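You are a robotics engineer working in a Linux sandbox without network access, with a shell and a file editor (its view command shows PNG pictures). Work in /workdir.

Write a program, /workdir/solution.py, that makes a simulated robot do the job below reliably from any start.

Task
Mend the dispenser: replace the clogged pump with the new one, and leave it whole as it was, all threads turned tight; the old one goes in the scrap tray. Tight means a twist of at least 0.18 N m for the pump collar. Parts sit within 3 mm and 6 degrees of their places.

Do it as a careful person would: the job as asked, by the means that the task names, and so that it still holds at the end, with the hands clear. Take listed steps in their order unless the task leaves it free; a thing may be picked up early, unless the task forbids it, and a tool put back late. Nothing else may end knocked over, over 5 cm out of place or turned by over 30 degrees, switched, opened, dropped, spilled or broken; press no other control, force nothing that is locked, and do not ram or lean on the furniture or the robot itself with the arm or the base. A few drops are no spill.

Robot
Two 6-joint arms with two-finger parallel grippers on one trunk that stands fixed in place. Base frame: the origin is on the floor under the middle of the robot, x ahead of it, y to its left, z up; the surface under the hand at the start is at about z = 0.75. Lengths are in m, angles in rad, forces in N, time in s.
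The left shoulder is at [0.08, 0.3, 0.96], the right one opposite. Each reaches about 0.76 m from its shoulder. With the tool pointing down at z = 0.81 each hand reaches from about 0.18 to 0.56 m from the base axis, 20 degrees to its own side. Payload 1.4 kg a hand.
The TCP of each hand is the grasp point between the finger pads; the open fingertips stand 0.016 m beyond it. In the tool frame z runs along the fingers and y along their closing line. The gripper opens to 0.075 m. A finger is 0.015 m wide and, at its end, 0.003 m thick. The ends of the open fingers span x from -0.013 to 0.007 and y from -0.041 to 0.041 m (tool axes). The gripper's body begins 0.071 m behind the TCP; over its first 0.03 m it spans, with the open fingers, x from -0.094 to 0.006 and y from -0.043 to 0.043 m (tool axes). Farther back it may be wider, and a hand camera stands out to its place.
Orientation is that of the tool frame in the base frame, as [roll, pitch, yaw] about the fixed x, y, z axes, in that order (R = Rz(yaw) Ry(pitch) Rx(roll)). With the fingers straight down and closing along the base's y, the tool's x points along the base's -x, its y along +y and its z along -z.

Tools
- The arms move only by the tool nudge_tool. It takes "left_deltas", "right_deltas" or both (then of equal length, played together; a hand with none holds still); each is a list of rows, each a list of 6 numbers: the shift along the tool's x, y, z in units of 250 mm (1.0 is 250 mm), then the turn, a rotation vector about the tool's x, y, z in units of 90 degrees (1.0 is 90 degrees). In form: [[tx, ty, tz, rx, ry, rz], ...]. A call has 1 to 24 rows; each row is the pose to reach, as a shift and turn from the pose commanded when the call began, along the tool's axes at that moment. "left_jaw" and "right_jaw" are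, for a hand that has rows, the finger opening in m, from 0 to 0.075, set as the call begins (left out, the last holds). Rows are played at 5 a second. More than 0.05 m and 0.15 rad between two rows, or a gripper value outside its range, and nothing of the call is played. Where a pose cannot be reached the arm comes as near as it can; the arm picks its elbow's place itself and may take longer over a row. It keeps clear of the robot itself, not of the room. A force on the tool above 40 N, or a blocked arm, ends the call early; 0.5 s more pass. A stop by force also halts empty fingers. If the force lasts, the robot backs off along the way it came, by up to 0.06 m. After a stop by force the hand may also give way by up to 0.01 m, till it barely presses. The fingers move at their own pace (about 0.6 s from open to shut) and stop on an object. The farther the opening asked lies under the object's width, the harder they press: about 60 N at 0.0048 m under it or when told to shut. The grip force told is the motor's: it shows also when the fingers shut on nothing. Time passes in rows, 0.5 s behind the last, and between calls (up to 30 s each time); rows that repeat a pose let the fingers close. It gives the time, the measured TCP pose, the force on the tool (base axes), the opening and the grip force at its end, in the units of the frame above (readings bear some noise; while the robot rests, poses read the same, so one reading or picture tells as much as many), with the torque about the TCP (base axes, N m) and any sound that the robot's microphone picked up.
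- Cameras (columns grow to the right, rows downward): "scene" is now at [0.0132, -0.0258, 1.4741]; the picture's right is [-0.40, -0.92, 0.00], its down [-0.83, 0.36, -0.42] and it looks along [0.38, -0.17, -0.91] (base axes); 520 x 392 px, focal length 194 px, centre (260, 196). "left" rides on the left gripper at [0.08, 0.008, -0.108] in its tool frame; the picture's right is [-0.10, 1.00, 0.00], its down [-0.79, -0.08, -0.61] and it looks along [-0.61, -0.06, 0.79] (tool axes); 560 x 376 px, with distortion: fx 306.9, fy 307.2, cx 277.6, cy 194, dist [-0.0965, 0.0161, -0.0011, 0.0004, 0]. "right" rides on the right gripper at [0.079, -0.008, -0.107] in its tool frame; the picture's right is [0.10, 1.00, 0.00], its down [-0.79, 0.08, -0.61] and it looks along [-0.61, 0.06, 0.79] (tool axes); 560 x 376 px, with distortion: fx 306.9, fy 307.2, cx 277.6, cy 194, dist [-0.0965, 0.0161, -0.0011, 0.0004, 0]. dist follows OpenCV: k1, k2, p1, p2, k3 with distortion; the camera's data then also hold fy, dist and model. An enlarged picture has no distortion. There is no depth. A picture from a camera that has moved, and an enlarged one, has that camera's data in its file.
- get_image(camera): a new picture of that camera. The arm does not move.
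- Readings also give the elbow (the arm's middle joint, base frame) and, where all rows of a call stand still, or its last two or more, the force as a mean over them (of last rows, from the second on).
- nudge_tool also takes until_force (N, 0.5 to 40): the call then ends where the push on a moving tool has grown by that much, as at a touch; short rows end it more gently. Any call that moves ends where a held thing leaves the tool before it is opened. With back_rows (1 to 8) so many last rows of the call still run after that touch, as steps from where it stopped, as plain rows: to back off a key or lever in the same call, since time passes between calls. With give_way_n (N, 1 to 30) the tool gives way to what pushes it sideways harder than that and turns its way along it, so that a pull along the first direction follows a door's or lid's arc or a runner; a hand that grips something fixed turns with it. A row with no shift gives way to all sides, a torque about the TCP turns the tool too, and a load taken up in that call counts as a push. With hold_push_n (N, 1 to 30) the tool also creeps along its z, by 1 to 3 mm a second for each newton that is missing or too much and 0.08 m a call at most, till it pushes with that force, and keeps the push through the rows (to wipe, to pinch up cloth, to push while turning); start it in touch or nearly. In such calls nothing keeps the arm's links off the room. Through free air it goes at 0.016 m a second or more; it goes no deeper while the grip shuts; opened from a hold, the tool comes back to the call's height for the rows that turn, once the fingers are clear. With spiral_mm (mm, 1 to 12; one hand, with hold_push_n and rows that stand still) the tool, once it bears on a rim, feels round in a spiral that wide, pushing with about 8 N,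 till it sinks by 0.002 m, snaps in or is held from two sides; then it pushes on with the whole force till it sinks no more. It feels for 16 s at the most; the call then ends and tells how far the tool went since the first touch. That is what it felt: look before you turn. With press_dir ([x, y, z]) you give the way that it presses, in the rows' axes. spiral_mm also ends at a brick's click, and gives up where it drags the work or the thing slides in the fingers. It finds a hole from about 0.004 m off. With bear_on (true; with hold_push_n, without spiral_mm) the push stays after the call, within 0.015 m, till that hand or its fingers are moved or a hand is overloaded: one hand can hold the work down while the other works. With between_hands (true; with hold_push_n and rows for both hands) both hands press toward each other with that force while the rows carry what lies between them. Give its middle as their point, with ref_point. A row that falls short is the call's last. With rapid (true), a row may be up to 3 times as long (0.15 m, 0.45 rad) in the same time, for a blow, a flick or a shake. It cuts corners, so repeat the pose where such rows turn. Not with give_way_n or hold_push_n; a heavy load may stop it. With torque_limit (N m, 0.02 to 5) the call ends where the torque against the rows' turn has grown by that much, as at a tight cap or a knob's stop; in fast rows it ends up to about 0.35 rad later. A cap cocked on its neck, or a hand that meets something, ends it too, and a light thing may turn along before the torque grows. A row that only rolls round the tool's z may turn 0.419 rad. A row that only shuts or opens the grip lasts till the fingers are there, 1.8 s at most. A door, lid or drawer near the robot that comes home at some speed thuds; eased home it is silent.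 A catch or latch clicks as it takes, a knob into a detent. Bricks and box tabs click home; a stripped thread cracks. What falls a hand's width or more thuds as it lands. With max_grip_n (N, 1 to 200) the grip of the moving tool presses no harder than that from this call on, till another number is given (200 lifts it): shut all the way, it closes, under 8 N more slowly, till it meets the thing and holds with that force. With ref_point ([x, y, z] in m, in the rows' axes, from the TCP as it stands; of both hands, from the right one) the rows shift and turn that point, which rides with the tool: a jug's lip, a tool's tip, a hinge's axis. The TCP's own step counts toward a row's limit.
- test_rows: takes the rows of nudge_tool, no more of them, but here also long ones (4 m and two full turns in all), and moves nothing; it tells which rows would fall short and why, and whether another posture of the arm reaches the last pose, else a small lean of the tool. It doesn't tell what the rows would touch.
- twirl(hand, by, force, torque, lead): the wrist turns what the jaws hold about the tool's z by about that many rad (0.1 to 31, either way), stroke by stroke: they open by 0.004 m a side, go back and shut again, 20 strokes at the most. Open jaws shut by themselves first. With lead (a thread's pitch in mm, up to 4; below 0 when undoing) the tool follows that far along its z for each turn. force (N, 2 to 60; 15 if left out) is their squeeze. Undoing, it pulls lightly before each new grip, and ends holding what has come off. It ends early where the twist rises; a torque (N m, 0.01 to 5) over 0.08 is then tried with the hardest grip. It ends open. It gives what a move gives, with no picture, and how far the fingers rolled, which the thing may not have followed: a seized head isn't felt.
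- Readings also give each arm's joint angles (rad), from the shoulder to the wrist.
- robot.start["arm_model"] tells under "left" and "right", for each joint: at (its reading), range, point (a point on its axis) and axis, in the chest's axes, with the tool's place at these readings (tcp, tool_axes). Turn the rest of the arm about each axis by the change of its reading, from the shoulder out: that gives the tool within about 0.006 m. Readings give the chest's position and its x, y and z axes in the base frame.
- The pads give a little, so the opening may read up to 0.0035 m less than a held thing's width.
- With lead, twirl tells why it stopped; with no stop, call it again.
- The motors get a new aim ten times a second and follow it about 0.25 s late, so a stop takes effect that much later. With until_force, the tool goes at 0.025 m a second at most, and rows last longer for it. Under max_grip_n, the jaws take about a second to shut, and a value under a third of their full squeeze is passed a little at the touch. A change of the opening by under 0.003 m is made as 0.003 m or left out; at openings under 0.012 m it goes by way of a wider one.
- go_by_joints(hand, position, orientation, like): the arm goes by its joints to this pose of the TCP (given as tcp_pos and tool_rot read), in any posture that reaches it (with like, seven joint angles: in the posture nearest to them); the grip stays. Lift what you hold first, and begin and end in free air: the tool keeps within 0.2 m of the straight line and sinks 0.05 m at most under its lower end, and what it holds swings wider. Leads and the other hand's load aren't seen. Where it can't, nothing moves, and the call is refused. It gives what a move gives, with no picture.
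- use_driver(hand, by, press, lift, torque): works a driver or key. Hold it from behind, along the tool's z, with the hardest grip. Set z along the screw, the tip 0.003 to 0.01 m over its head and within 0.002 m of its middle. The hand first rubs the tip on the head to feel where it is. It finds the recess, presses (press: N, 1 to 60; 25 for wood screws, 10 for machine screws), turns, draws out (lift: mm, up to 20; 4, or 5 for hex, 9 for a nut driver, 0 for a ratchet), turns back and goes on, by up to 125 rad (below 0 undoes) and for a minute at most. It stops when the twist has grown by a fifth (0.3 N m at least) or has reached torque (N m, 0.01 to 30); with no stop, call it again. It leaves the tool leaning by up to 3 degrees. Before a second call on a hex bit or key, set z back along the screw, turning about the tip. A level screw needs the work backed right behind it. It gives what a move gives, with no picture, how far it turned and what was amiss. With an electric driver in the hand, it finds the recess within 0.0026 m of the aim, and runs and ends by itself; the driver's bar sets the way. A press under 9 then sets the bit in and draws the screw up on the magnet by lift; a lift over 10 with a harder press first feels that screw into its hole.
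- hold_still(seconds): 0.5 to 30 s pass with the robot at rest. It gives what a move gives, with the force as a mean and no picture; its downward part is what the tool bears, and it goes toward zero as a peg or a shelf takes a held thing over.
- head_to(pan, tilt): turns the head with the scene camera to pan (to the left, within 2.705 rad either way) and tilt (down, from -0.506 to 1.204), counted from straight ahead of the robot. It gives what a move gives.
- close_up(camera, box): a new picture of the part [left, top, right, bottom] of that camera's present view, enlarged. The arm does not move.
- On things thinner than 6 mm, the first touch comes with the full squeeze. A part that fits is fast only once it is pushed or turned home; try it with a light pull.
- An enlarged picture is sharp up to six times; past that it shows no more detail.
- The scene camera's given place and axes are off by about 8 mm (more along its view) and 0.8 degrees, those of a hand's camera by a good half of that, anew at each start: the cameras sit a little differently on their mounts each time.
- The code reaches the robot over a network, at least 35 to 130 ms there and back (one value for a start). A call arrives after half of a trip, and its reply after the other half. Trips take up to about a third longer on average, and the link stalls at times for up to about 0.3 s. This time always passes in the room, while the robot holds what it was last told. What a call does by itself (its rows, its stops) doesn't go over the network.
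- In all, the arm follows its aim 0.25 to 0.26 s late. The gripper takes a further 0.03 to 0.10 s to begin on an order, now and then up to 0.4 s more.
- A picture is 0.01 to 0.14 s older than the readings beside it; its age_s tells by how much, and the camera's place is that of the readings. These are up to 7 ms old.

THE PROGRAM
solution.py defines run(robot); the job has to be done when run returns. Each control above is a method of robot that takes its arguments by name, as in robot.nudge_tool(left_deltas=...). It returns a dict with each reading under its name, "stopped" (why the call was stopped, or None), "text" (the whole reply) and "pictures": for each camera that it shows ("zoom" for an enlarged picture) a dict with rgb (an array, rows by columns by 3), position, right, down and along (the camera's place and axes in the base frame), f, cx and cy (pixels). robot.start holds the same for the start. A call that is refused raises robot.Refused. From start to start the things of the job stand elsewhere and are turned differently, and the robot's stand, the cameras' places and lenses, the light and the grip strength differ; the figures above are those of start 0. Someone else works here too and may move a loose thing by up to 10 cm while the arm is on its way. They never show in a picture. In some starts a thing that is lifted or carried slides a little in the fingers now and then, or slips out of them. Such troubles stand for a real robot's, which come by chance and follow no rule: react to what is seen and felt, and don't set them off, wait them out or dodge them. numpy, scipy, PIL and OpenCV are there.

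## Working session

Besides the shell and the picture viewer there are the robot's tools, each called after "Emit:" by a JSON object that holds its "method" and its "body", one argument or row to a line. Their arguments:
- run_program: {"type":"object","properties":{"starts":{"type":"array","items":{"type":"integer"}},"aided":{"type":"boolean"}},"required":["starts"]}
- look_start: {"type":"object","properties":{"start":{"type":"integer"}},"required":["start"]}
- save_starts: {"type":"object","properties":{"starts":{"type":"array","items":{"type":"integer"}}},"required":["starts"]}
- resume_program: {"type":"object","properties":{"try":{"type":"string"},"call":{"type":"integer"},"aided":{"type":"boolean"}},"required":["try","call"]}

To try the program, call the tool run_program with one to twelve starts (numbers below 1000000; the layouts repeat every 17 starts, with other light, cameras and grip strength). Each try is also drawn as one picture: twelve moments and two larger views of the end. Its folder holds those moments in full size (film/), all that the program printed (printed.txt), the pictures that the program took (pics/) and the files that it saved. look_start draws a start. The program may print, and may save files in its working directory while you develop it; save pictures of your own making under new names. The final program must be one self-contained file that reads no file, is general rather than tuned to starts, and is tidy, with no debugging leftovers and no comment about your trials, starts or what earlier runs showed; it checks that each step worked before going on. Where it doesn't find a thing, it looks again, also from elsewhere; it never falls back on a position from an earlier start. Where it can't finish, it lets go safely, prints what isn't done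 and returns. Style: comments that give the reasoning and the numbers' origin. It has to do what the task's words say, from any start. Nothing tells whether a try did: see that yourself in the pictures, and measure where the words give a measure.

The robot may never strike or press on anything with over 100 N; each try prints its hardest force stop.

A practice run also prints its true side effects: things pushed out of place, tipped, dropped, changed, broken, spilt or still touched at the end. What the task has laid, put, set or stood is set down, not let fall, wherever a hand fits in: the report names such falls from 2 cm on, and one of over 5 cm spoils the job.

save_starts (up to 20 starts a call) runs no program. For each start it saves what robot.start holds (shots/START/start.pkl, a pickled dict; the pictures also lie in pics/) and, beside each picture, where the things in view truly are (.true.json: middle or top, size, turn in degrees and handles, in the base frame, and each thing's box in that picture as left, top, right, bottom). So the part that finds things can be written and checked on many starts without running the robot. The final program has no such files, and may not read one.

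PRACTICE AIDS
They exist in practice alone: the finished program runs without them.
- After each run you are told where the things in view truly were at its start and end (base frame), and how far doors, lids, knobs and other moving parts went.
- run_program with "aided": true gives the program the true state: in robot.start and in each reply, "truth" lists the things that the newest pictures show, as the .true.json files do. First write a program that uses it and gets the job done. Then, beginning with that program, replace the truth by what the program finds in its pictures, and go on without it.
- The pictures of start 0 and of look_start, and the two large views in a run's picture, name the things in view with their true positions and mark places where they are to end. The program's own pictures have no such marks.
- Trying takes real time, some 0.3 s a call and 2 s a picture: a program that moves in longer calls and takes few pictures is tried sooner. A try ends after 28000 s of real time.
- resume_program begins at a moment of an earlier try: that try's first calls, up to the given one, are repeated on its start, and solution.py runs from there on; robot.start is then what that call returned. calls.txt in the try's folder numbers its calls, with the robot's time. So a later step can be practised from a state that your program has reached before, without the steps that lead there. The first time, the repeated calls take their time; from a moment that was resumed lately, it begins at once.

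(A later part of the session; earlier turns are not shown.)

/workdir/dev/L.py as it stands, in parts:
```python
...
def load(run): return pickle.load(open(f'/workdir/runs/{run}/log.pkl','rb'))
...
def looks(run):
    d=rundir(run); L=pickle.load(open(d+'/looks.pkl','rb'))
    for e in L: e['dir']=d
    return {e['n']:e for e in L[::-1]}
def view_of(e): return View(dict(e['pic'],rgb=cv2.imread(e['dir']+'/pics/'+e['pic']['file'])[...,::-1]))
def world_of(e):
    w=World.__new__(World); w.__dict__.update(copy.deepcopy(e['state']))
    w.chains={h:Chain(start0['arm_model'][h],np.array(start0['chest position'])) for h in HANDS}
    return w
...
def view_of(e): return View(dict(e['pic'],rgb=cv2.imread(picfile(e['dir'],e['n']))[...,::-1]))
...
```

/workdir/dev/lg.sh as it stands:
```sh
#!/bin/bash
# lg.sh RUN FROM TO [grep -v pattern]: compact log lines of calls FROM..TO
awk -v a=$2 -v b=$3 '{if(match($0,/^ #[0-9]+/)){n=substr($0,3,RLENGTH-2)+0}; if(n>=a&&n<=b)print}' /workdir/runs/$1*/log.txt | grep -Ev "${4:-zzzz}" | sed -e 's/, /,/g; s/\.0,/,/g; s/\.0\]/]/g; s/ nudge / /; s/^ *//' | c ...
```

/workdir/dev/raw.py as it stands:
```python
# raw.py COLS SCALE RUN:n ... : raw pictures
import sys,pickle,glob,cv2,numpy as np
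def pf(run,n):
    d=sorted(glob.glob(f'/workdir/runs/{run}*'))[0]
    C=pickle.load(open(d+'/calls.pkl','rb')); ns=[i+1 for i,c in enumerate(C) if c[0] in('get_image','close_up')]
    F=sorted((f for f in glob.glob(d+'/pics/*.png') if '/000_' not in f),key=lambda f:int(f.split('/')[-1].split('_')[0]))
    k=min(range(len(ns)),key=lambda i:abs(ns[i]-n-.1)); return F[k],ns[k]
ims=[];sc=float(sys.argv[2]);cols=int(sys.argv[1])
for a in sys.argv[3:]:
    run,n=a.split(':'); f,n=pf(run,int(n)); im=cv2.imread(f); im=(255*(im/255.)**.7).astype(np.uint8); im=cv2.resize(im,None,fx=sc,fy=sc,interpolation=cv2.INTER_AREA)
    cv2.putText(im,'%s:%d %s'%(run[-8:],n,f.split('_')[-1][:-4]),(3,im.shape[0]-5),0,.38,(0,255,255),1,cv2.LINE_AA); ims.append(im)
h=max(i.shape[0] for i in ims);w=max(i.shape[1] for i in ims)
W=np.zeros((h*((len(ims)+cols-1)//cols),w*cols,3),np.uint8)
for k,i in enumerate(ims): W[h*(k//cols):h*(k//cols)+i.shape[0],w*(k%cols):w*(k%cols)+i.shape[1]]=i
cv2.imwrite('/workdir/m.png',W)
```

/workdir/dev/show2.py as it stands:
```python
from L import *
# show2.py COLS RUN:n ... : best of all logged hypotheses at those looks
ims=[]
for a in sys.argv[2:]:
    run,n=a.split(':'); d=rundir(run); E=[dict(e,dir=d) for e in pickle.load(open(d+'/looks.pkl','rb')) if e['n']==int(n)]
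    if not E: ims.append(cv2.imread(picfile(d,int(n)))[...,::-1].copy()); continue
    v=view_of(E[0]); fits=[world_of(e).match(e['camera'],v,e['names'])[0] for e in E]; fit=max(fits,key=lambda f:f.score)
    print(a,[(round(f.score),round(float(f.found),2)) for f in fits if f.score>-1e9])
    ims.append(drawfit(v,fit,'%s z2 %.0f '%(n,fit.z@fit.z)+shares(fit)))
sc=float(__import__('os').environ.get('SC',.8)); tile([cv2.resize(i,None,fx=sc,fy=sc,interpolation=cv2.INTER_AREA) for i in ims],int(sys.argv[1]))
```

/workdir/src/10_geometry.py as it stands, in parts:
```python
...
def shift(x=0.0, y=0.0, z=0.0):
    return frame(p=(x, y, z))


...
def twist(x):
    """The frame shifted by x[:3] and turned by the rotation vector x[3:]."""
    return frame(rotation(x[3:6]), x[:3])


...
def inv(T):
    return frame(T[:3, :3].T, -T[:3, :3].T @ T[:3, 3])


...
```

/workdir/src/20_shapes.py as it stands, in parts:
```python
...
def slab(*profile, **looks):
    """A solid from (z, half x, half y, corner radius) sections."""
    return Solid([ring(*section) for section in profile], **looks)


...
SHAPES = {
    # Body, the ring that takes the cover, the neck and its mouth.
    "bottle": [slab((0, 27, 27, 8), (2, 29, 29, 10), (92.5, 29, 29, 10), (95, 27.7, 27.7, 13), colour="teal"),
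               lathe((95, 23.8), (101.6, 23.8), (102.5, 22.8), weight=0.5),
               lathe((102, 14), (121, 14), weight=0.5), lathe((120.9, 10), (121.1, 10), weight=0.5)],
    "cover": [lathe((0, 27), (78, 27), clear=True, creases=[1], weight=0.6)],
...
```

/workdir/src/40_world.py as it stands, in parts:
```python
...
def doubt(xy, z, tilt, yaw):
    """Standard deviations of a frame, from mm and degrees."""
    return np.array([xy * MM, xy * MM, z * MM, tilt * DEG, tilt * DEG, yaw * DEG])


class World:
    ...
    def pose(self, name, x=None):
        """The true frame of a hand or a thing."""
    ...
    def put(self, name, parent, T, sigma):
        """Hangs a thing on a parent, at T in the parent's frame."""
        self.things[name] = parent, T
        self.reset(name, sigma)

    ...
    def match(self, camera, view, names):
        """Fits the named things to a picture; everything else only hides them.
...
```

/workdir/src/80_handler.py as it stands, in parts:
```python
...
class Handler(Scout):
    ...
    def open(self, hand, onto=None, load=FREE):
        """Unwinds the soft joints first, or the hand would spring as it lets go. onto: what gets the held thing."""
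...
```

```bash
cd /workdir/dev; cat > /tmp/a.py <<'E'
from L import *
SHAPES['scrap']=[slab((0, 91.7, 56.7, 8), (17, 95, 60, 10), (18, 94.5, 59.5, 10), colour="red",creases=[1])]
for d in sorted(glob.glob('/workdir/runs/026_*')):
    run=d.split('/')[-1]
    E=[dict(e,dir=d) for e in pickle.load(open(d+'/looks.pkl','rb')) if e['names']==['scrap'] and e['camera']=='right']
    e=E[0]; v=view_of(e); w=world_of(e); T=w.pose('scrap'); out=[]; t0=time.time()
    f0=w.match('right',v,['scrap'])[0]
    for x in np.arange(-.045,.05,.015):
        for y in (-.02,0,.02):
            w.put('scrap',None,T@shift(x,y),doubt(7,.3,.1,3)); fit,b=w.match('right',v,['scrap'])
            out.append((fit.gain['scrap']-.5*fit.z@fit.z,fit.found,(T@shift(x,y)@twist((w.x+b@fit.z)[w.slots['scrap']]))))
    out.sort(key=lambda o:-o[0])
    print(run,e['n'],'plain %.2f/%d'%(f0.found,f0.score),' | '.join('%.2f/%d %s'%(o[1],o[0],np.round((inv(T)@o[2])[:2,3]*1e3)) for o in out[:3]),'%.0fs'%(time.time()-t0),flush=True)
E
export PP=.:$PYTHONPATH; PYTHONPATH=$PP python3 /tmp/a.py; cd ..; dev/lg.sh 026_start52 312 345 | cut -c1-135 | awk '!/look/ || !s[$1]++'
```

```text
026_start100003 273 plain 0.98/60 0.99/74 [10. 13.] | 0.99/74 [10.  5.] | 0.99/71 [14.  6.] 4s
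026_start11 258 plain 0.95/54 0.96/55 [-12.  16.] | 0.96/54 [-9. 10.] | 0.94/54 [-7. 16.] 4s
026_start12 276 plain 0.50/11 0.91/51 [ 46. -25.] | 0.57/34 [-45. -27.] | 0.56/33 [ -1. -26.] 4s
026_start13 244 plain 0.65/29 0.95/54 [ 27. -12.] | 0.95/54 [29. -6.] | 0.96/54 [25. -8.] 4s
026_start14 285 plain 0.96/60 0.98/61 [-1. 11.] | 0.96/61 [0. 6.] | 0.96/60 [-4.  7.] 4s
026_start480121 239 plain 0.99/63 0.99/65 [12.  1.] | 1.00/64 [14. -4.] | 0.98/63 [8. 2.] 4s
#312 t460 r 2x[-0.8,-1,3.9,-0.2,-0.5,-0.3]  p [430.1,-436.3,793.2] F [2.1,-1.3,-0.2] Mz 0.02 w 7.6 g 37 
#313 t460 r 2x[-2.2,1.9,3.7,-0.4,0.1,0.1]  p [430.5,-436.9,791.3] F [-1.8,1.3,0.7] Mz -0.01 w 7.6 g 37 
#314 t461 r 2x[-1.5,1.6,3.8,-0.2,-0,0.2]  p [432.4,-438.2,786.5] F [-0.5,1.1,1] Mz 0.02 w 7.6 g 37 
#315 t462 r 2x[-0,-0,4.1,-0.2,-0,0.2]  p [434.3,-439.1,783] F [0,-0.1,1.7] Mz -0.02 w 7.6 g 37 
#316 t463 r 2x[1.1,-1.9,4.3,0.4,0.4,0.1]  p [432.3,-438.3,778.3] F [1.5,-0.7,0.2] Mz -0.01 w 7.6 g 37 
#317 t464 r 2x[0.1,-0,4.1,0.3,0.3,-0.3]  p [431.8,-436.2,776.8] F [-4,1.9,1.7] Mz -0.02 w 7.6 g 37 
#318 t465 r 2x[-2.1,0.3,3.6,-0.3,-0.2,0]  p [432.8,-437.8,776.1] F [-0.3,0.1,3.5] Mz 0.01 w 7.6 g 37 
#319 t466 r 2x[-0.3,-0.5,4,0.1,0.1,0]  p [431.8,-437.3,776] F [-2.9,2.8,3.8] Mz -0.01 w 7.6 g 37 
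#320 t467 r 2x[1.3,-0.3,-10.1,-0.1,-0.1,0]  p [431.9,-437.5,777.1] F [0.1,0.4,1.1] Mz 0.0 w 7.6 g 37 
#321 t468 r 1x[0,0,0,0,0,0] {'right_jaw': 0.024} p [431.4,-437.4,776] F [0.6,-0.1,0] Mz -0.03 w 23.6 g 0 
#322 t470 r 7x[-1,0.3,-40.1,-0.1,-0,0.1]  p [431.4,-444.8,809.3] F [-0.4,0.1,-1.4] Mz -0.01 w 23.6 g 0 
#323 t471 r 2x[-0.9,0.7,-30,-0,-0,0]  p [432.4,-452.5,838.9] F [0,-0.3,-1.2] Mz -0.02 w 23.6 g 0 
#324 look right x1.6 z2 6 scrap 0.93/75 old pump 0.00/0
>> withdraw  @324 t471
!! TROUBLE the old pump is not to be seen in the scrap tray [('scrap_old_pump',1837)]
#325 t477 l 1x[-1,2.3,-0.2,-0.2,0.1,-0.5]  p [260.4,419.2,1000] F [0.9,1.4,0.7] Mz -0.02 w 47.5 g 0 
#326 t478 r 2x[13.4,1.2,-53.4,0.2,0.4,0.2]  p [432.3,-450.9,895.1] F [3.3,-1.6,0.1] Mz 0.01 w 23.6 g 0 
#327 t482 r 15x[74.1,-157.1,-93.8,-4.7,-36.2,-56.1]  p [260.8,-418.9,1000.3] F [0.1,0.2,0.1] Mz -0.05 w 23.6 g 0 
>> survey  @327 t482
#328 t483 l 1x[-0,-0,-0,0,-0,-0]  p [260.2,419.8,1000.1] F [-0.4,-0.4,0.1] Mz -0.04 w 47.5 g 0 
#329 t483 r 1x[-0,0,-0,0,-0,0]  p [260.7,-418.9,1000.3] F [1,-0.4,0.8] Mz -0.01 w 23.6 g 0 
#330 t484 head_ l  {'pan': 0,'tilt': 1.1} p [260.2,419.8,1000.2] F [0.4,-1.6,0.2] Mz 0.0 w 47.5 g 0 
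#333 look scene x4.4 z2 1 scrap 0.88/68
#334 look scene x4.4 z2 0 spares 0.97/65 new pump 0.92/42
#335 look scene x4.4 z2 1 bottle 0.50/19
#336 look scene x4.4 z2 0 collar 0.85/27
#337 look scene x4.4 z2 0 head 0.94/36
#338 look scene x4.4 z2 0 cover 0.83/20
>> locate scene old pump @338 t484
#339 look scene x4.4 z2 0 scrap 0.87/66 old pump 0.27/-1
= old pump est [404.4,-315.3,755.3] yaw -71 tilt 83.6
= bottle est [373.2,141.1,750] yaw 35 tilt 0.1
= spares est [509.1,317.8,750] yaw 32 tilt 0.0
= scrap est [428.6,-378.6,750] yaw 109 tilt 0.0
>> put_on new pump @339 t484
>> steady  @339 t484
#340 t498 r 24x[218,482.6,-14.2,-38.1,-16.1,-52.5] {'right_jaw': 0.075} p [301,88.4,904.6] F [-0.1,-0.4,0.5] Mz -0.02 w 74.9 g 0 
#341 t498 r 1x[0,0,0,0,0,0] {'right_jaw': 0.075} p [301.1,88.5,904.6] F [0,-0.3,0.7] Mz -0.04 w 74.9 g 0 
#342 look right x1.5 z2 1 bottle 0.82/66
#343 t503 r 19x[27.2,-1.1,57.5,1.9,-36.1,0] {'right_jaw': 0.075} p [316.6,102.2,835.1] F [0.2,-0.5,0.7] Mz 0.0 w 74.9 g 0 
#344 look right x1.4 z2 0 bottle 0.84/71
#345 t504 r 2x[1,0.4,16.9,0.1,-0.2,-0.2]  p [331.1,111.9,833.8] F [-1.2,-1,-0.8] Mz -0.04 w 74.9 g 0 Traceback (most recent call last):
  File "/tmp/a.py", line 6, in <module>
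    e=E[0]; v=view_of(e); w=world_of(e); T=w.pose('scrap'); out=[]; t0=time.time()
      ~^^^
IndexError: list index out of range
```

```bash
cd /workdir/dev; grep "#324 look" ../runs/026_start52/log.txt | awk '{print $NF, $(NF-3)}' | tr '\n' ';'; echo; grep "#339 look" ../runs/026_start52/log.txt | awk '{print $NF, $(NF-3)}' | tr '\n' ';'; python3 raw.py 3 1 026_start52:324 026_start52:339; dev=1; cd ..; dev/lg.sh 026_start52 120 136 | cut -c1-150 | awk '!/look/ || !s[$1]++'
```

```text
0.00/0 0.93/75;0.00/0 0.93/75;0.00/0 0.91/73;0.00/-2 0.93/75;0.02/-8 0.92/74;0.14/-10 0.92/72;0.15/-14 0.92/71;0.21/-10 0.93/73;0.24/-9 0.93/75;0.17/-12 0.93/75;0.04/-15 0.93/75;0.19/-8 0.92/74;0.39/2 0.90/72;0.36/0 0.92/74;0.27/-3 0.91/73;0.16/-7 0.93/75;0.15/-7 0.93/75;0.19/-7 0.93/75;0.22/-6 0.93/75;0.27/-4 0.93/75;0.00/-2 0.93/75;0.00/0 0.92/74;0.00/0 0.93/75;0.00/0 0.91/72;
0.27/-1 0.87/66;0.24/-2 0.87/66;0.18/-7 0.87/66;0.22/-6 0.88/67;0.16/-6 0.88/67;0.21/-5 0.87/65;0.29/-3 0.87/65;0.29/-3 0.87/64;0.31/-2 0.87/66;0.33/-3 0.87/67;0.27/-1 0.88/67;0.47/3 0.87/66;0.68/10 0.87/66;0.46/4 0.88/67;0.49/4 0.87/66;0.42/0 0.87/66;0.44/0 0.87/65;0.43/0 0.87/64;0.50/2 0.86/64;0.45/1 0.88/64;0.33/0 0.87/66;0.40/0 0.87/66;0.40/0 0.87/66;0.47/2 0.87/67;#120 t185 l 2x[-2.2,0.5,-10.5,-0.2,-0.2,0.3]  p [371.1,275.7,768.4] F [0.6,-0.3,0] Mz 0.03 w 21.3 g 21 
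#121 t186 l 1x[0,0,0,0,0,0] {'left_jaw': 0.04} p [371.1,275.5,768.3] F [0.3,0.4,-0.9] Mz 0.0 w 40.3 g 0 
#122 look left x2.8 z2 1 head 0.88/99
#123 t188 l 6x[3.7,1.4,-39.1,0.1,-0,0]  p [360.2,276.5,806.4] F [0.2,0.4,-1] Mz 0.0 w 40.3 g 0 
#124 look left x2.9 z2 0 head 0.89/98
>> take_off collar @124 t188
>> unscrew  @124 t188
#125 t192 l 18x[-43.7,-99.5,-165.5,12.1,0.6,64.8] {'left_jaw': 0.048} p [376.7,165.3,974.7] F [-0.2,0.4,-1.1] Mz 0.0 w 48.3 g 0 
#126 look left x1.8 z2 0 bottle 0.78/37 old pump 1.00/21 collar 0.89/37
#127 t194 l 6x[-13.2,5,50.1,-0.7,12.3,0.6] {'left_jaw': 0.048} p [383.7,144.9,921.1] F [-0.8,0.5,-0.4] Mz -0.03 w 48.3 g 0 
#128 look left x1.7 z2 1 bottle 0.81/44 old pump 0.80/16 collar 0.86/42
#129 t196 l 2x[-1,0,13.3,-0,0.1,0.1]  p [384.6,144.8,909.3] F [1.6,-0.1,1.2] Mz 0.03 w 48.3 g 0 
#130 look left x2.8 z2 1 bottle 0.74/48 old pump 0.59/16 collar 0.82/67
#131 t198 l 6x[-2.9,1.1,31.6,-0.1,0,0.4]  p [389.7,142.5,890.8] F [2.7,0,7.1] Mz 0.13 w 48.3 g 0 
#132 look left x2.5 z2 2 bottle 0.71/40 old pump 0.59/17 collar 0.82/59
#133 t199 l 1x[1.8,-5,13.1,1.2,1.1,0.6]  p [390.4,142.3,888.2] F [5.6,2.1,13.7] Mz 0.22 w 47.9 g 0 
#134 t201 l 6x[-3.7,9.3,-25.3,-2.4,-3.1,-1.3]  p [390.8,142.4,888.4] F [0.5,1,0.4] Mz -0.01 w 48.3 g 0 
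>> withdraw  @134 t201
!! TROUBLE something is in the left hand's way [('take_off',1761),('unscrew',1871),('take',1427),('settle',1136)]
#135 t202 l 1x[-0.1,0.3,-0.1,0.1,-0.2,-0.3]  p [391.1,143.2,888] F [-3.1,2.3,-0.4] Mz 0.0 w 48.3 g 0 
#136 t202 l 1x[0,0,0,0,0,0] {'left_jaw': 0.048} p [390.8,142.5,888.3] F [-0.2,0.3,0.5] Mz 0.01 w 48.3 g 0 
```

```bash
cd /workdir/dev; python3 - <<'E'
import cv2
a=cv2.imread('/workdir/m.png'); cv2.imwrite('/workdir/m2.png',a)
E
SC=1 python3 show2.py 3 026_start52:128 026_start52:130 026_start52:132; python3 - <<'E'
import cv2,numpy as np
a=cv2.imread('/workdir/m.png');b=cv2.imread('/workdir/m2.png'); w=max(a.shape[1],b.shape[1]); P=lambda i:np.pad(i,((0,0),(0,w-i.shape[1]),(0,0)))
cv2.imwrite('/workdir/m.png',np.vstack([P(b),P(a)]))
E
```

```text
026_start52:128 [(103, 0.82)]
026_start52:130 [(131, 0.74)]
026_start52:132 [(117, 0.72)]
```

View /workdir/m.png

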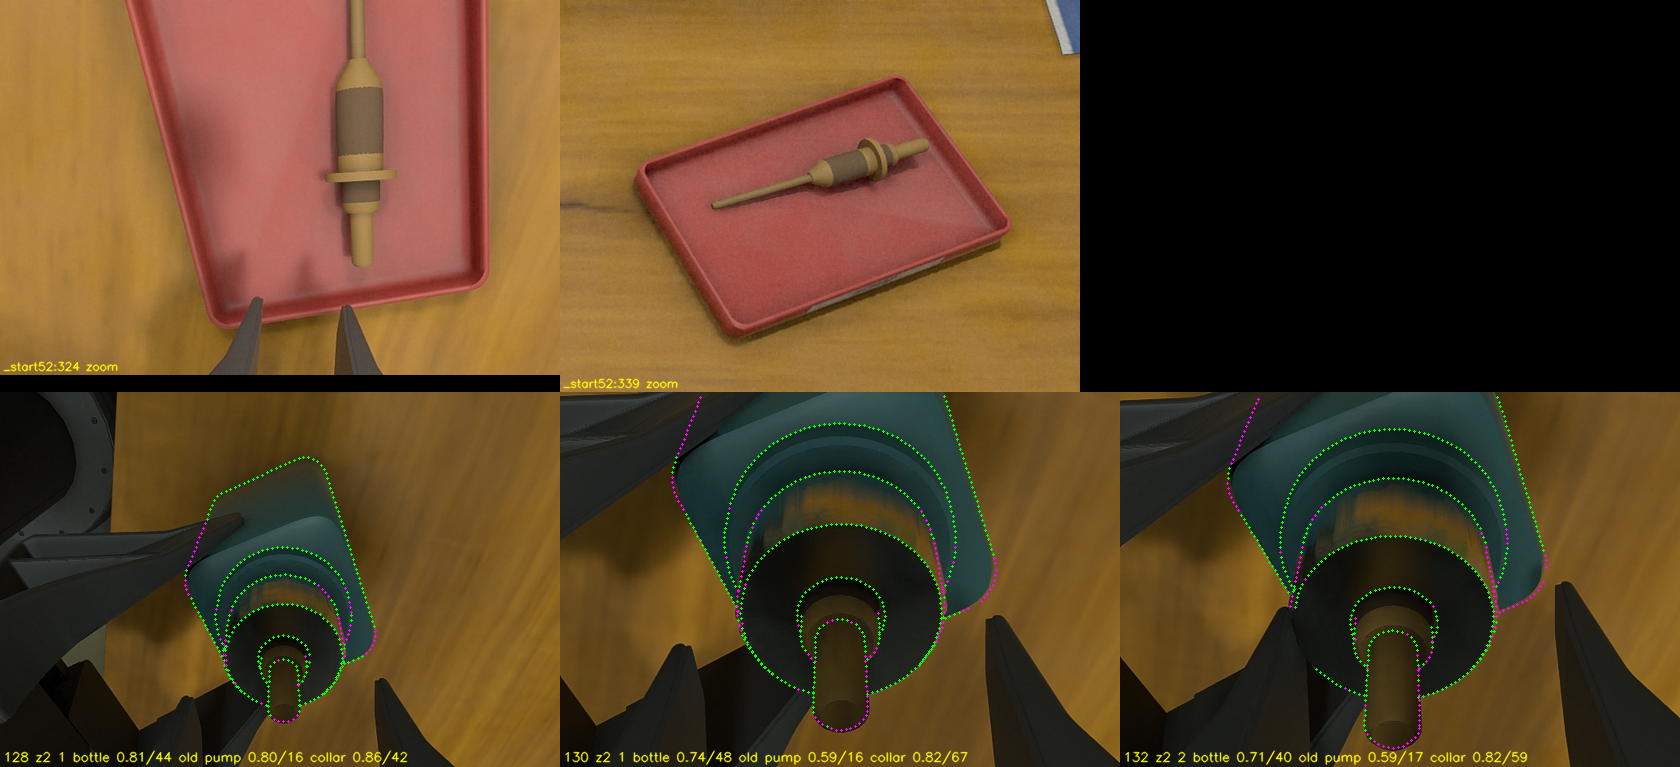

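```bash
cd /workdir; F='cut -c1-150'; dev/lg.sh 026_start100003 208 221 | $F | awk '!/look/ || !s[$1]++'; echo; dev/lg.sh 026_start100003 644 651 | $F| awk '!/look/ || !s[$1]++'; echo;  dev/lg.sh 026_start14 296 303 | $F| awk '!/look/ || !s[$1]++'; echo; dev/lg.sh 026_start54 540 552 | $F| awk '!/look/ || s[$1]++<2'
```

```text
#208 t342 l 1x[0,0,0,0,0,0] {'max_grip_n': 45,'left_jaw': 0.0} p [398.4,188.8,882.7] F [-3.8,1.4,0.3] Mz -0.04 w 37.0 g 43 
#209 t347 l 20x[-1.1,-1.6,-3.5,-1.1,-0.2,-139.4]  p [401.8,187,887.4] F [1,0.6,-0.1] Mz -0.01 w 37.0 g 43 
#210 t348 l 2x[2.4,-4.5,-7.5,1.1,1.1,0.1]  p [405.1,184.5,894.5] F [2,0.3,-0.7] Mz -0.04 w 37.0 g 43 
#211 t351 l 8x[-0.3,-0.1,-42.9,-0.3,-0.3,-0.1]  p [405.5,185.3,934.5] F [-0.7,0.1,-0.1] Mz -0.01 w 37.0 g 42 
#212 look left x2.3 z2 3 collar 0.98/70
= collar est [405.8,185.9,917.4] yaw -57 tilt 0.2
>> park left @212 t351
>> set_down left @212 t351
#213 t364 l 23x[-160.4,-54.5,157.6,-0.5,0.2,88.7]  p [448.5,350.3,786.1] F [-1.6,-1,2.2] Mz -0.04 w 37.0 g 43 
#214 look left x2.3 z2 0 collar 0.97/62
#215 t365 l 1x[4.6,0.3,3.8,-0.1,1.1,0]  p [448.4,350.2,786.3] F [-0.3,0.3,2.7] Mz -0.01 w 37.0 g 42 
#216 t366 l 1x[4.6,-0.1,4.2,-0,1,-0.1]  p [447.9,349.1,785.6] F [-0.7,0.3,5.5] Mz -0.03 w 37.0 g 42 
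#217 t367 l 1x[3.9,0.9,3.6,-0,0.9,-0.1]  p [447.7,349.5,785] F [-0.6,-0.6,5.8] Mz 0.01 w 37.0 g 43 
#218 t368 l 1x[3.7,0.5,3,-0.3,1,-0.1]  p [446.9,350,784.9] F [-2,-0.7,7.7] Mz -0.04 w 37.0 g 43 
#219 t369 l 2x[2.8,-0.1,4.2,-0.2,0.9,0]  p [447.4,350.1,784.8] F [-0.3,0.4,8.1] Mz 0.03 w 37.0 g 42 
#220 t370 l 2x[3.3,-0.1,4.3,-0.2,1,-0.1]  p [446.5,350.2,784.2] F [-4.2,-0.2,10.3] Mz 0.08 w 37.0 g 42 
>> withdraw  @220 t370
!! TROUBLE the collar does not rest on the table [('park',1797),('set_down',1505)]
#221 t372 l 8x[-22.2,-0.6,-46.4,1.3,-6.3,0.2]  p [445.1,349.7,798.1] F [-0.7,-0.3,-0.7] Mz -0.04 w 37.0 g 42 

#644 look left x1.6 z2 0 bottle 0.63/15 collar 0.70/18 head 0.67/30 cover 0.63/21 new pump 1.00/0
#645 look right x1.7 z2 0 bottle 0.81/17 collar 0.84/12 head 0.88/13 cover 0.51/4 new pump 0.00/0
#646 look right x1.7 z2 0 bottle 0.84/18 collar 0.94/13 head 0.96/14 cover 0.50/4 new pump 0.00/0
SEATED cover [ -0.01   0.01  -0.    -0.    -0.01 -14.45]
= cover est [405.8,187.2,845] yaw -55 tilt 0.1
#647 t887 l 12x[190,176.6,-80.2,-14.6,-14.3,-45.8]  p [261.8,420.7,1000.5] F [-0.2,-1,0.1] Mz 0.03 w 66.3 g 0 
>> release  @647 t887
#648 t890 r 8x[-44.8,8.6,2.6,-0.5,-7,3.5]  p [388.8,174.5,824] F [0.5,0.2,-0.7] Mz -0.02 w 57.1 g 33 
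#649 t891 r 1x[0,0,0,0,0,0] {'right_jaw': 0.075} p [388.4,174.7,823.8] F [-0.3,0.2,-0.2] Mz -0.02 w 74.9 g 0 
#650 t892 r 6x[-1.7,-1.3,-39.7,-0.4,-0.2,-0.1]  p [358.4,150.6,830.1] F [1.5,1.7,-2.2] Mz -0.03 w 74.9 g 0 
>> carry_bottle  @650 t892
>> withdraw  @650 t892
!! TROUBLE there is no room to take the bottle [('carry_home',1701),('carry_bottle',1688),('choose_grip',1398),('best',911)]
#651 t903 l 1x[-0,-0,0,0,-0,0]  p [260.9,420.4,999.6] F [1,0.3,0.6] Mz 0.0 w 66.3 g 0 

#296 t513 r 1x[-1.4,-0.2,3.8,0,-0.1,0.1]  p [357.3,-219.7,774.3] F [0.2,0.3,3.6] Mz -0.03 w 8.2 g 12 
#297 t514 r 1x[-1,0.1,3.9,-0,-0.1,0.1]  p [357.5,-219.2,773.4] F [-1,0.6,4.4] Mz -0.02 w 8.2 g 13 
#298 t515 r 2x[2.9,2.1,-9.4,0.1,0.3,-0.4]  p [356.8,-219.2,774.5] F [1,1.5,0.4] Mz 0.0 w 8.2 g 12 
#299 t516 r 1x[0,0,0,0,0,0] {'right_jaw': 0.024} p [357,-219,775] F [-1.1,-0.7,-0.1] Mz 0.03 w 24.2 g 0 
#300 t518 r 7x[0.3,-0.7,-41.5,-0.1,0.3,-0]  p [360.6,-211.7,811] F [-0.3,0.2,-0.6] Mz 0.01 w 24.2 g 0 
#301 t519 r 2x[-0.2,-0.8,-30,0,-0,0]  p [365.5,-206,840.3] F [0.9,0.3,-1.7] Mz 0.03 w 24.2 g 0 
#302 look right x1.6 z2 0 scrap 0.94/73 old pump 0.94/43
>> put_on new pump @302 t519
>> steady  @302 t519
>> withdraw  @302 t519
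!! TROUBLE the right hand has no free way [('put_on',1957),('steady',1712),('take_bottle',1681),('take',1415),('travel',1142),('route',1057),('best',9
#303 t528 l 1x[0.4,0.3,-0,-0,-0,-0]  p [259.8,420.1,998.8] F [0.1,0.1,-0.1] Mz -0.03 w 48.0 g 0 

#540 t687 l 1x[1.2,-0.1,4.1,-0,0.5,0.2]  p [410.7,282.3,768.5] F [-1.9,0,2.6] Mz 0.01 w 40.1 g 0 
#541 t687 l 1x[-2,-0.5,-1.1,0,-0.2,0.2]  p [413,282.2,769.8] F [-0.7,-0.1,-0.2] Mz -0.02 w 40.1 g 0 
#542 t689 l 1x[0,0,0,0,0,0] {'max_grip_n': 25,'left_jaw': 0.0} p [413.1,282.5,769.9] F [-0.6,0.6,-0.5] Mz -0.03 w 21.2 g 21 
#543 t690 l 3x[-3.6,-0.8,-19.9,0.1,0.1,-0.2]  p [410.2,282.5,785.3] F [-0.4,-0.1,-1.3] Mz 0.01 w 21.2 g 21 
#544 look left x2.9 z2 0 head 0.36/-3
#544 look left x2.9 z2 0 head 0.39/0
#545 look left x1.3 z2 0 head 0.29/-3
#545 look left x1.3 z2 2 head 0.27/-4
#546 look left x2.9 z2 0 head 0.36/0
#546 look left x2.9 z2 0 head 0.41/0
#547 look left x1.3 z2 0 head 0.37/0
#547 look left x1.3 z2 0 head 0.36/0
>> withdraw  @547 t690
!! TROUBLE the head is not where it was [('put_on',1959),('fetch',1922),('pick',1888),('lift',1479),('inspect',1455),('must_see',1231)]
#548 t695 l 3x[-1.5,-0.6,-16.3,0,0.3,-0]  p [408.7,282.4,802.3] F [-0.2,0.3,-0.1] Mz 0.03 w 21.2 g 21 
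#549 look left x2.9 z2 1 head 0.67/33
#550 t696 l 2x[-9.5,-2.8,-54.8,0,0.4,-0]  p [407.3,281.6,858.7] F [0.1,-0.9,-1] Mz -0.03 w 21.2 g 21 
#551 t699 l 11x[116.5,128.5,-170.7,-10.3,-14.8,-30.7]  p [260.4,421.1,997.1] F [0.2,-0.8,-0.6] Mz 0.02 w 21.2 g 21 
#552 t701 r 8x[-46.3,6.9,4.3,-0.1,-7.6,4]  p [336.9,150.2,826.5] F [0.4,0.9,0.2] Mz 0.01 w 57.4 g 34 
```

```bash
cd /workdir/dev; SC=0.8 python3 show2.py 4 026_start100003:214 026_start100003:222 026_start54:544 026_start54:545; grep -E "^    = " ../runs/026_start100003/log.txt | head -14
```

```text
026_start100003:214 [(62, 0.97)]
026_start100003:222 [(60, 0.98)]
026_start54:544 [(-3, 0.36), (0, 0.39), (1, 0.42)]
026_start54:545 [(-4, 0.29), (-5, 0.27), (-7, 0.22), (-8, 0.19), (-6, 0.21), (-2, 0.32)]
    = scrap est [513.8, -334.8, 750.0] yaw 98 tilt 0.0
    = spares est [594.9, 372.4, 750.0] yaw -5 tilt 0.0
    = bottle est [531.0, 124.0, 750.0] yaw 45 tilt 0.0
    = bottle est [531.0, 124.0, 750.0] yaw 45 tilt 0.0
    = spares est [594.5, 371.9, 750.0] yaw -5 tilt 0.0
    = scrap est [514.2, -339.0, 750.0] yaw 98 tilt 0.0
    = bottle est [407.2, 187.7, 750.0] yaw -56 tilt 0.0
    = bottle est [404.4, 183.7, 750.0] yaw -57 tilt 0.0
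    = cover est [403.6, 185.5, 926.2] yaw -57 tilt 0.7
    = head est [401.6, 186.3, 893.1] yaw -146 tilt 0.0
    = bottle est [401.5, 186.4, 750.0] yaw -57 tilt 0.0
    = head est [402.5, 187.0, 922.7] yaw -146 tilt 0.3
    = collar est [405.8, 185.9, 917.4] yaw -57 tilt 0.2
    = bottle est [404.7, 186.9, 750.0] yaw -57 tilt 0.0
```

View /workdir/m.png

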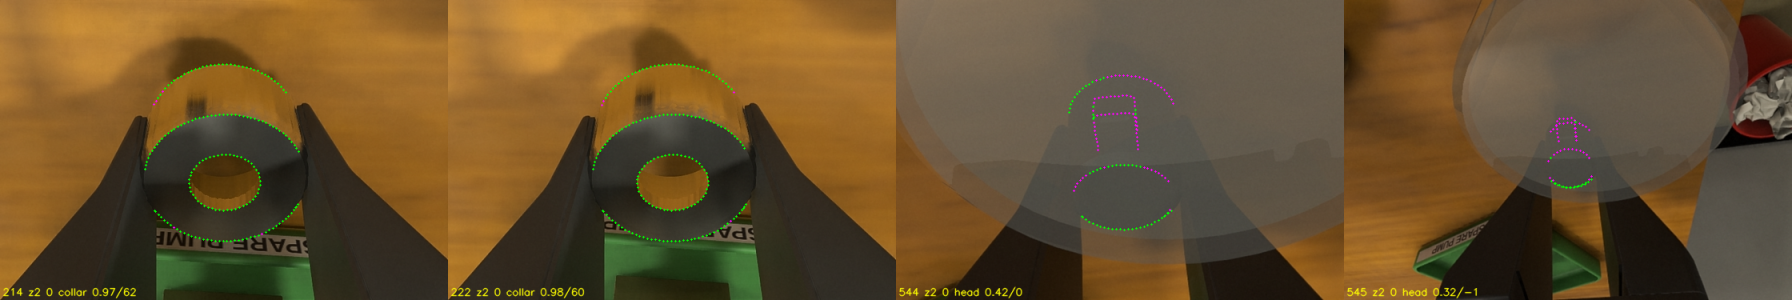

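```bash
cd /workdir; grep -l "left the tool" runs/*/log.txt; grep -h -B4 -A2 "left the tool" runs/026_start11/log.txt runs/026_start14/log.txt | cut -c1-250 | sed -e 's/, /,/g'; grep -c thud runs/0[12]*/log.txt | grep -v ":0"
```

```text
runs/017_start6/log.txt
runs/026_start11/log.txt
runs/026_start14/log.txt
>> withdraw  @586 t804
!! TROUBLE the head does not go on [('put_on',1979)]
 #587 t806 nudge l 7x[-7.9,4.3,-28.3,-1.6,-1.6,-0.2]  p [367.6,147.2,940.5] F [0.8,-0.4,-0.8] Mz 0.0 w 21.3 g 21 
 #588 look left x2.8 z2 0 head 0.90/73
 #589 t811 nudge l 16x[281.8,35.7,-127.9,-32.3,-8.5,-88.5]  p [259.4,417.4,998.2] F [0.0,-0.3,-0.1] Mz -0.01 w 0.0 g 34 heard: thud | stopped in row 15 (left hand): the held thing left the tool; the commanded pose is now the measured one
 #590 t812 nudge r 1x[0.0,0.0,0.0,0.0,0.0,0.0]  p [352.5,133.3,827.7] F [-0.6,0.6,1.2] Mz 0.0 w 57.5 g 34 
 #591 t813 nudge r 1x[0.0,0.0,0.0,0.0,0.0,0.0] {'right_jaw': 0.075} p [352.4,133.4,827.3] F [-1.0,-1.0,0.1] Mz 0.01 w 75.0 g 0 
--
 #32 t57 nudge l 1x[0.0,0.0,0.0,0.0,0.0,0.0] {'max_grip_n': 40,'left_jaw': 0.0} p [427.3,213.6,823.7] F [-0.2,-0.3,0.4] Mz -0.03 w 56.9 g 34 
 #33 t59 nudge l 9x[-52.0,4.8,-8.8,-0.7,-6.2,1.4]  p [426.6,213.6,843.3] F [0.4,-0.1,-4.5] Mz 0.0 w 56.9 g 34 
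 #34 look left x1.0 z2 0 bottle 0.84/44 old pump 0.50/0 collar 0.67/5 head 0.00/0 cover 0.97/8
>> set_down left @34 t59
 #35 t61 nudge l 9x[39.5,-68.5,-54.6,27.9,1.2,16.5]  p [402.2,194.2,860.6] F [1.7,-0.1,-0.5] Mz 0.06 w 49.9 g 34 stopped in row 4 (left hand): the held thing left the tool; the commanded pose is now the measured one
>> withdraw  @35 t61
!! TROUBLE the left hand was stopped: stopped in row 4 (left hand): the held thing left the tool; the commanded pose is now the measured one [('take_off',1759),('steady',1710),('carry_to',1696),('carry_bottle',1691),('set_down',1503),('brin
 #36 t62 nudge l 1x[0.0,-0.0,-0.0,0.0,0.0,0.0]  p [402.2,194.0,860.4] F [-1.9,0.1,0.9] Mz 0.03 w 49.9 g 34 
 #37 t63 nudge l 1x[0.0,0.0,0.0,0.0,0.0,0.0] {'left_jaw': 0.075} p [402.0,193.9,860.5] F [-0.2,0.5,-0.6] Mz -0.03 w 74.9 g 0 
runs/012_start6/log.txt:1
runs/021_start4/log.txt:2
runs/026_start11/log.txt:1
runs/026_start51/log.txt:2
```

```bash
cd /workdir; grep -h -B6 -A1 "left the tool" runs/017_start6/log.txt | cut -c1-220 | sed -e 's/, /,/g'; grep -h -B3 thud runs/021_start4/log.txt | cut -c1-200| sed -e 's/, /,/g'; ls runs | sed 's/_start.*//' | uniq -c | tr '\n' ' '; dev/lg.sh 026_start14 30 50 | cut -c1-140 | awk '!/look/ || !s[$1]++' | tail -22; cat runs/026_start11/calls.txt | sed -n '585,592p' | cut -c1-200
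```

```text
 #521 t665 nudge l 2x[-1.0,-0.6,-0.0,0.1,-0.3,15.0]  p [374.0,143.5,879.3] F [1.6,-1.7,3.0] Mz 0.23 w 36.9 g 11 
   h 43 lag 2.25
 #522 t666 nudge l 2x[-1.2,0.1,0.0,0.1,-0.4,15.0]  p [377.4,144.8,879.1] F [-1.8,3.6,2.6] Mz 0.12 w 36.5 g 10 
   h 28 lag 1.56
 #523 t668 nudge l 2x[-1.4,1.2,0.0,-0.3,-0.5,15.0]  p [385.3,145.3,878.3] F [2.7,-1.1,2.7] Mz 0.03 w 30.4 g 8 
   h 13 lag 1.18
 #524 t669 nudge l 2x[-2.0,3.3,-0.0,-0.8,-0.5,15.0]  p [395.0,140.4,877.4] F [0.0,0.2,0.0] Mz 0.05 w 12.2 g 0 stopped in row 2 (left hand): the held thing left the tool; the commanded pose is now the measured on
Traceback (most recent call last):
--
    r=f(self,*a,**k)
  File "solution.py",line 1613,in screw_on
    self.play("left",[frame(p=r[:3,3]) @ frame(rotation(r[:3,2] * step * i / 2)) @ frame(p=-r[:3,3]) @ self.aim["left"] for i in (1,2)])
    ~~~~~~~~~^^^^^^^^^^^^^^^^^^^^^^^^^^^^^^^^^^^^^^^^^^^^^^^^^^^^^^^^^^^^^^^^^^^^^^^^^^^^^^^^^^^^^^^^^^^^^^^^^^^^^^^^^^^^^^^^^^^^^^^^^^^^^^^^
  File "solution.py",line 958,in play
    raise Trouble(f"the {hand} hand was stopped: {reply['stopped'] or 'out of reach'}")
<run_path>.Trouble: the left hand was stopped: stopped in row 2 (left hand): the held thing left the tool; the commanded pose is now the measured one

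>> withdraw  @83 t104
!! TROUBLE the bottle is not to be seen []
 #84 t113 nudge r 2x[9.5,1.3,-0.6,1.0,2.6,-0.6]  p [248.4,-410.2,994.6] F [1.0,-1.0,-3.4] Mz -0.01 w 57.3 g 33 
 #85 t114 nudge r 1x[0.0,0.0,0.0,0.0,0.0,0.0] {'right_jaw': 0.075} p [252.0,-412.4,999.5] F [0.0,-1.2,0.3] Mz 0.0 w 75.0 g 0 heard: thud,thud,thud,thud
 #86 t116 nudge r 7x[0.6,1.8,-43.6,0.8,0.8,-0.7]  p [241.8,-401.8,1040.4] F [-0.6,0.9,-1.6] Mz 0.02 w 75.0 g 0 heard: thud
      1 002       1 003       1 004       1 005       2 006       1 007       1 008       1 009       1 010       1 011       1 012       1 013       1 014       6 015       1 016       1 017       1 018       1 019       4 020       8 021       8 022      12 023       1 024       1 025      12 026       1 027       1 028 #31 t54 l 1x[1.4,-0.5,-1.2,0.3,0.4,-0]  p [428.7,213.4,825.3] F [0.6,-0.3,0.3] Mz -0.01 w 74.9 g 0 
#32 t57 l 1x[0,0,0,0,0,0] {'max_grip_n': 40,'left_jaw': 0.0} p [427.3,213.6,823.7] F [-0.2,-0.3,0.4] Mz -0.03 w 56.9 g 34 
#33 t59 l 9x[-52,4.8,-8.8,-0.7,-6.2,1.4]  p [426.6,213.6,843.3] F [0.4,-0.1,-4.5] Mz 0.0 w 56.9 g 34 
#34 look left x1.0 z2 0 bottle 0.84/44 old pump 0.50/0 collar 0.67/5 head 0.00/0 cover 0.97/8
>> set_down left @34 t59
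#35 t61 l 9x[39.5,-68.5,-54.6,27.9,1.2,16.5]  p [402.2,194.2,860.6] F [1.7,-0.1,-0.5] Mz 0.06 w 49.9 g 34 stopped in row 4 (left hand): the 
>> withdraw  @35 t61
!! TROUBLE the left hand was stopped: stopped in row 4 (left hand): the held thing left the tool; the commanded pose is now the measured one
#36 t62 l 1x[0,-0,-0,0,0,0]  p [402.2,194,860.4] F [-1.9,0.1,0.9] Mz 0.03 w 49.9 g 34 
#37 t63 l 1x[0,0,0,0,0,0] {'left_jaw': 0.075} p [402,193.9,860.5] F [-0.2,0.5,-0.6] Mz -0.03 w 74.9 g 0 
#38 t65 l 7x[-0.1,-0.3,-40.6,0.1,0,-0.1]  p [376.3,215.9,880.4] F [1.2,-0.2,-1.1] Mz 0.0 w 74.9 g 0 
#39 t66 l 3x[-54.6,3.3,-28.7,-0.2,-0,0]  p [375.1,216.3,938.5] F [-0.3,-0.6,-1.3] Mz 0.06 w 74.9 g 0 
#40 t72 l 19x[58.4,85.6,-224,-46.5,34.4,-52.9]  p [260.5,419.4,997.8] F [-0.6,-0.2,-0.9] Mz -0.04 w 74.9 g 0 
#41 t72 r 1x[-0.8,1,-1.3,-0.2,-0.1,0]  p [259.6,-420.5,998.4] F [-1.2,0.7,0] Mz -0.01 w 74.9 g 0 
>> survey  @41 t72
#42 t73 l 1x[0,0,-0,-0,0,0]  p [260.5,419.5,997.8] F [-0.2,0,-0.9] Mz 0.02 w 74.9 g 0 
#43 t74 r 1x[-0,-0,-0,0,0,-0]  p [259.6,-420.5,998.4] F [-1.1,0.7,-1] Mz 0.0 w 74.9 g 0 
#44 t75 head_ l  {'pan': 0,'tilt': 1.1} p [260.6,419.5,997.9] F [-0.8,-0.9,-0.4] Mz 0.0 w 74.9 g 0 
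#47 look scene x4.5 z2 1 scrap 0.78/67
#48 look scene x4.5 z2 0 spares 0.74/43 new pump 0.80/36
#49 t81 r 16x[46.4,310.4,-76.8,-44.4,-0,-95.2] {'right_jaw': 0.075} p [351.4,-115.1,1049.5] F [-1.6,-1.7,-0.7] Mz -0.04 w 74.9 g 0 
>> locate right bottle @50 t81
585 803.0 s nudge_tool
586 804.2 s nudge_tool
587 806.2 s nudge_tool
588 806.3 s close_up
589 810.8 s nudge_tool
590 811.6 s nudge_tool
591 812.6 s nudge_tool
592 814.3 s nudge_tool
```

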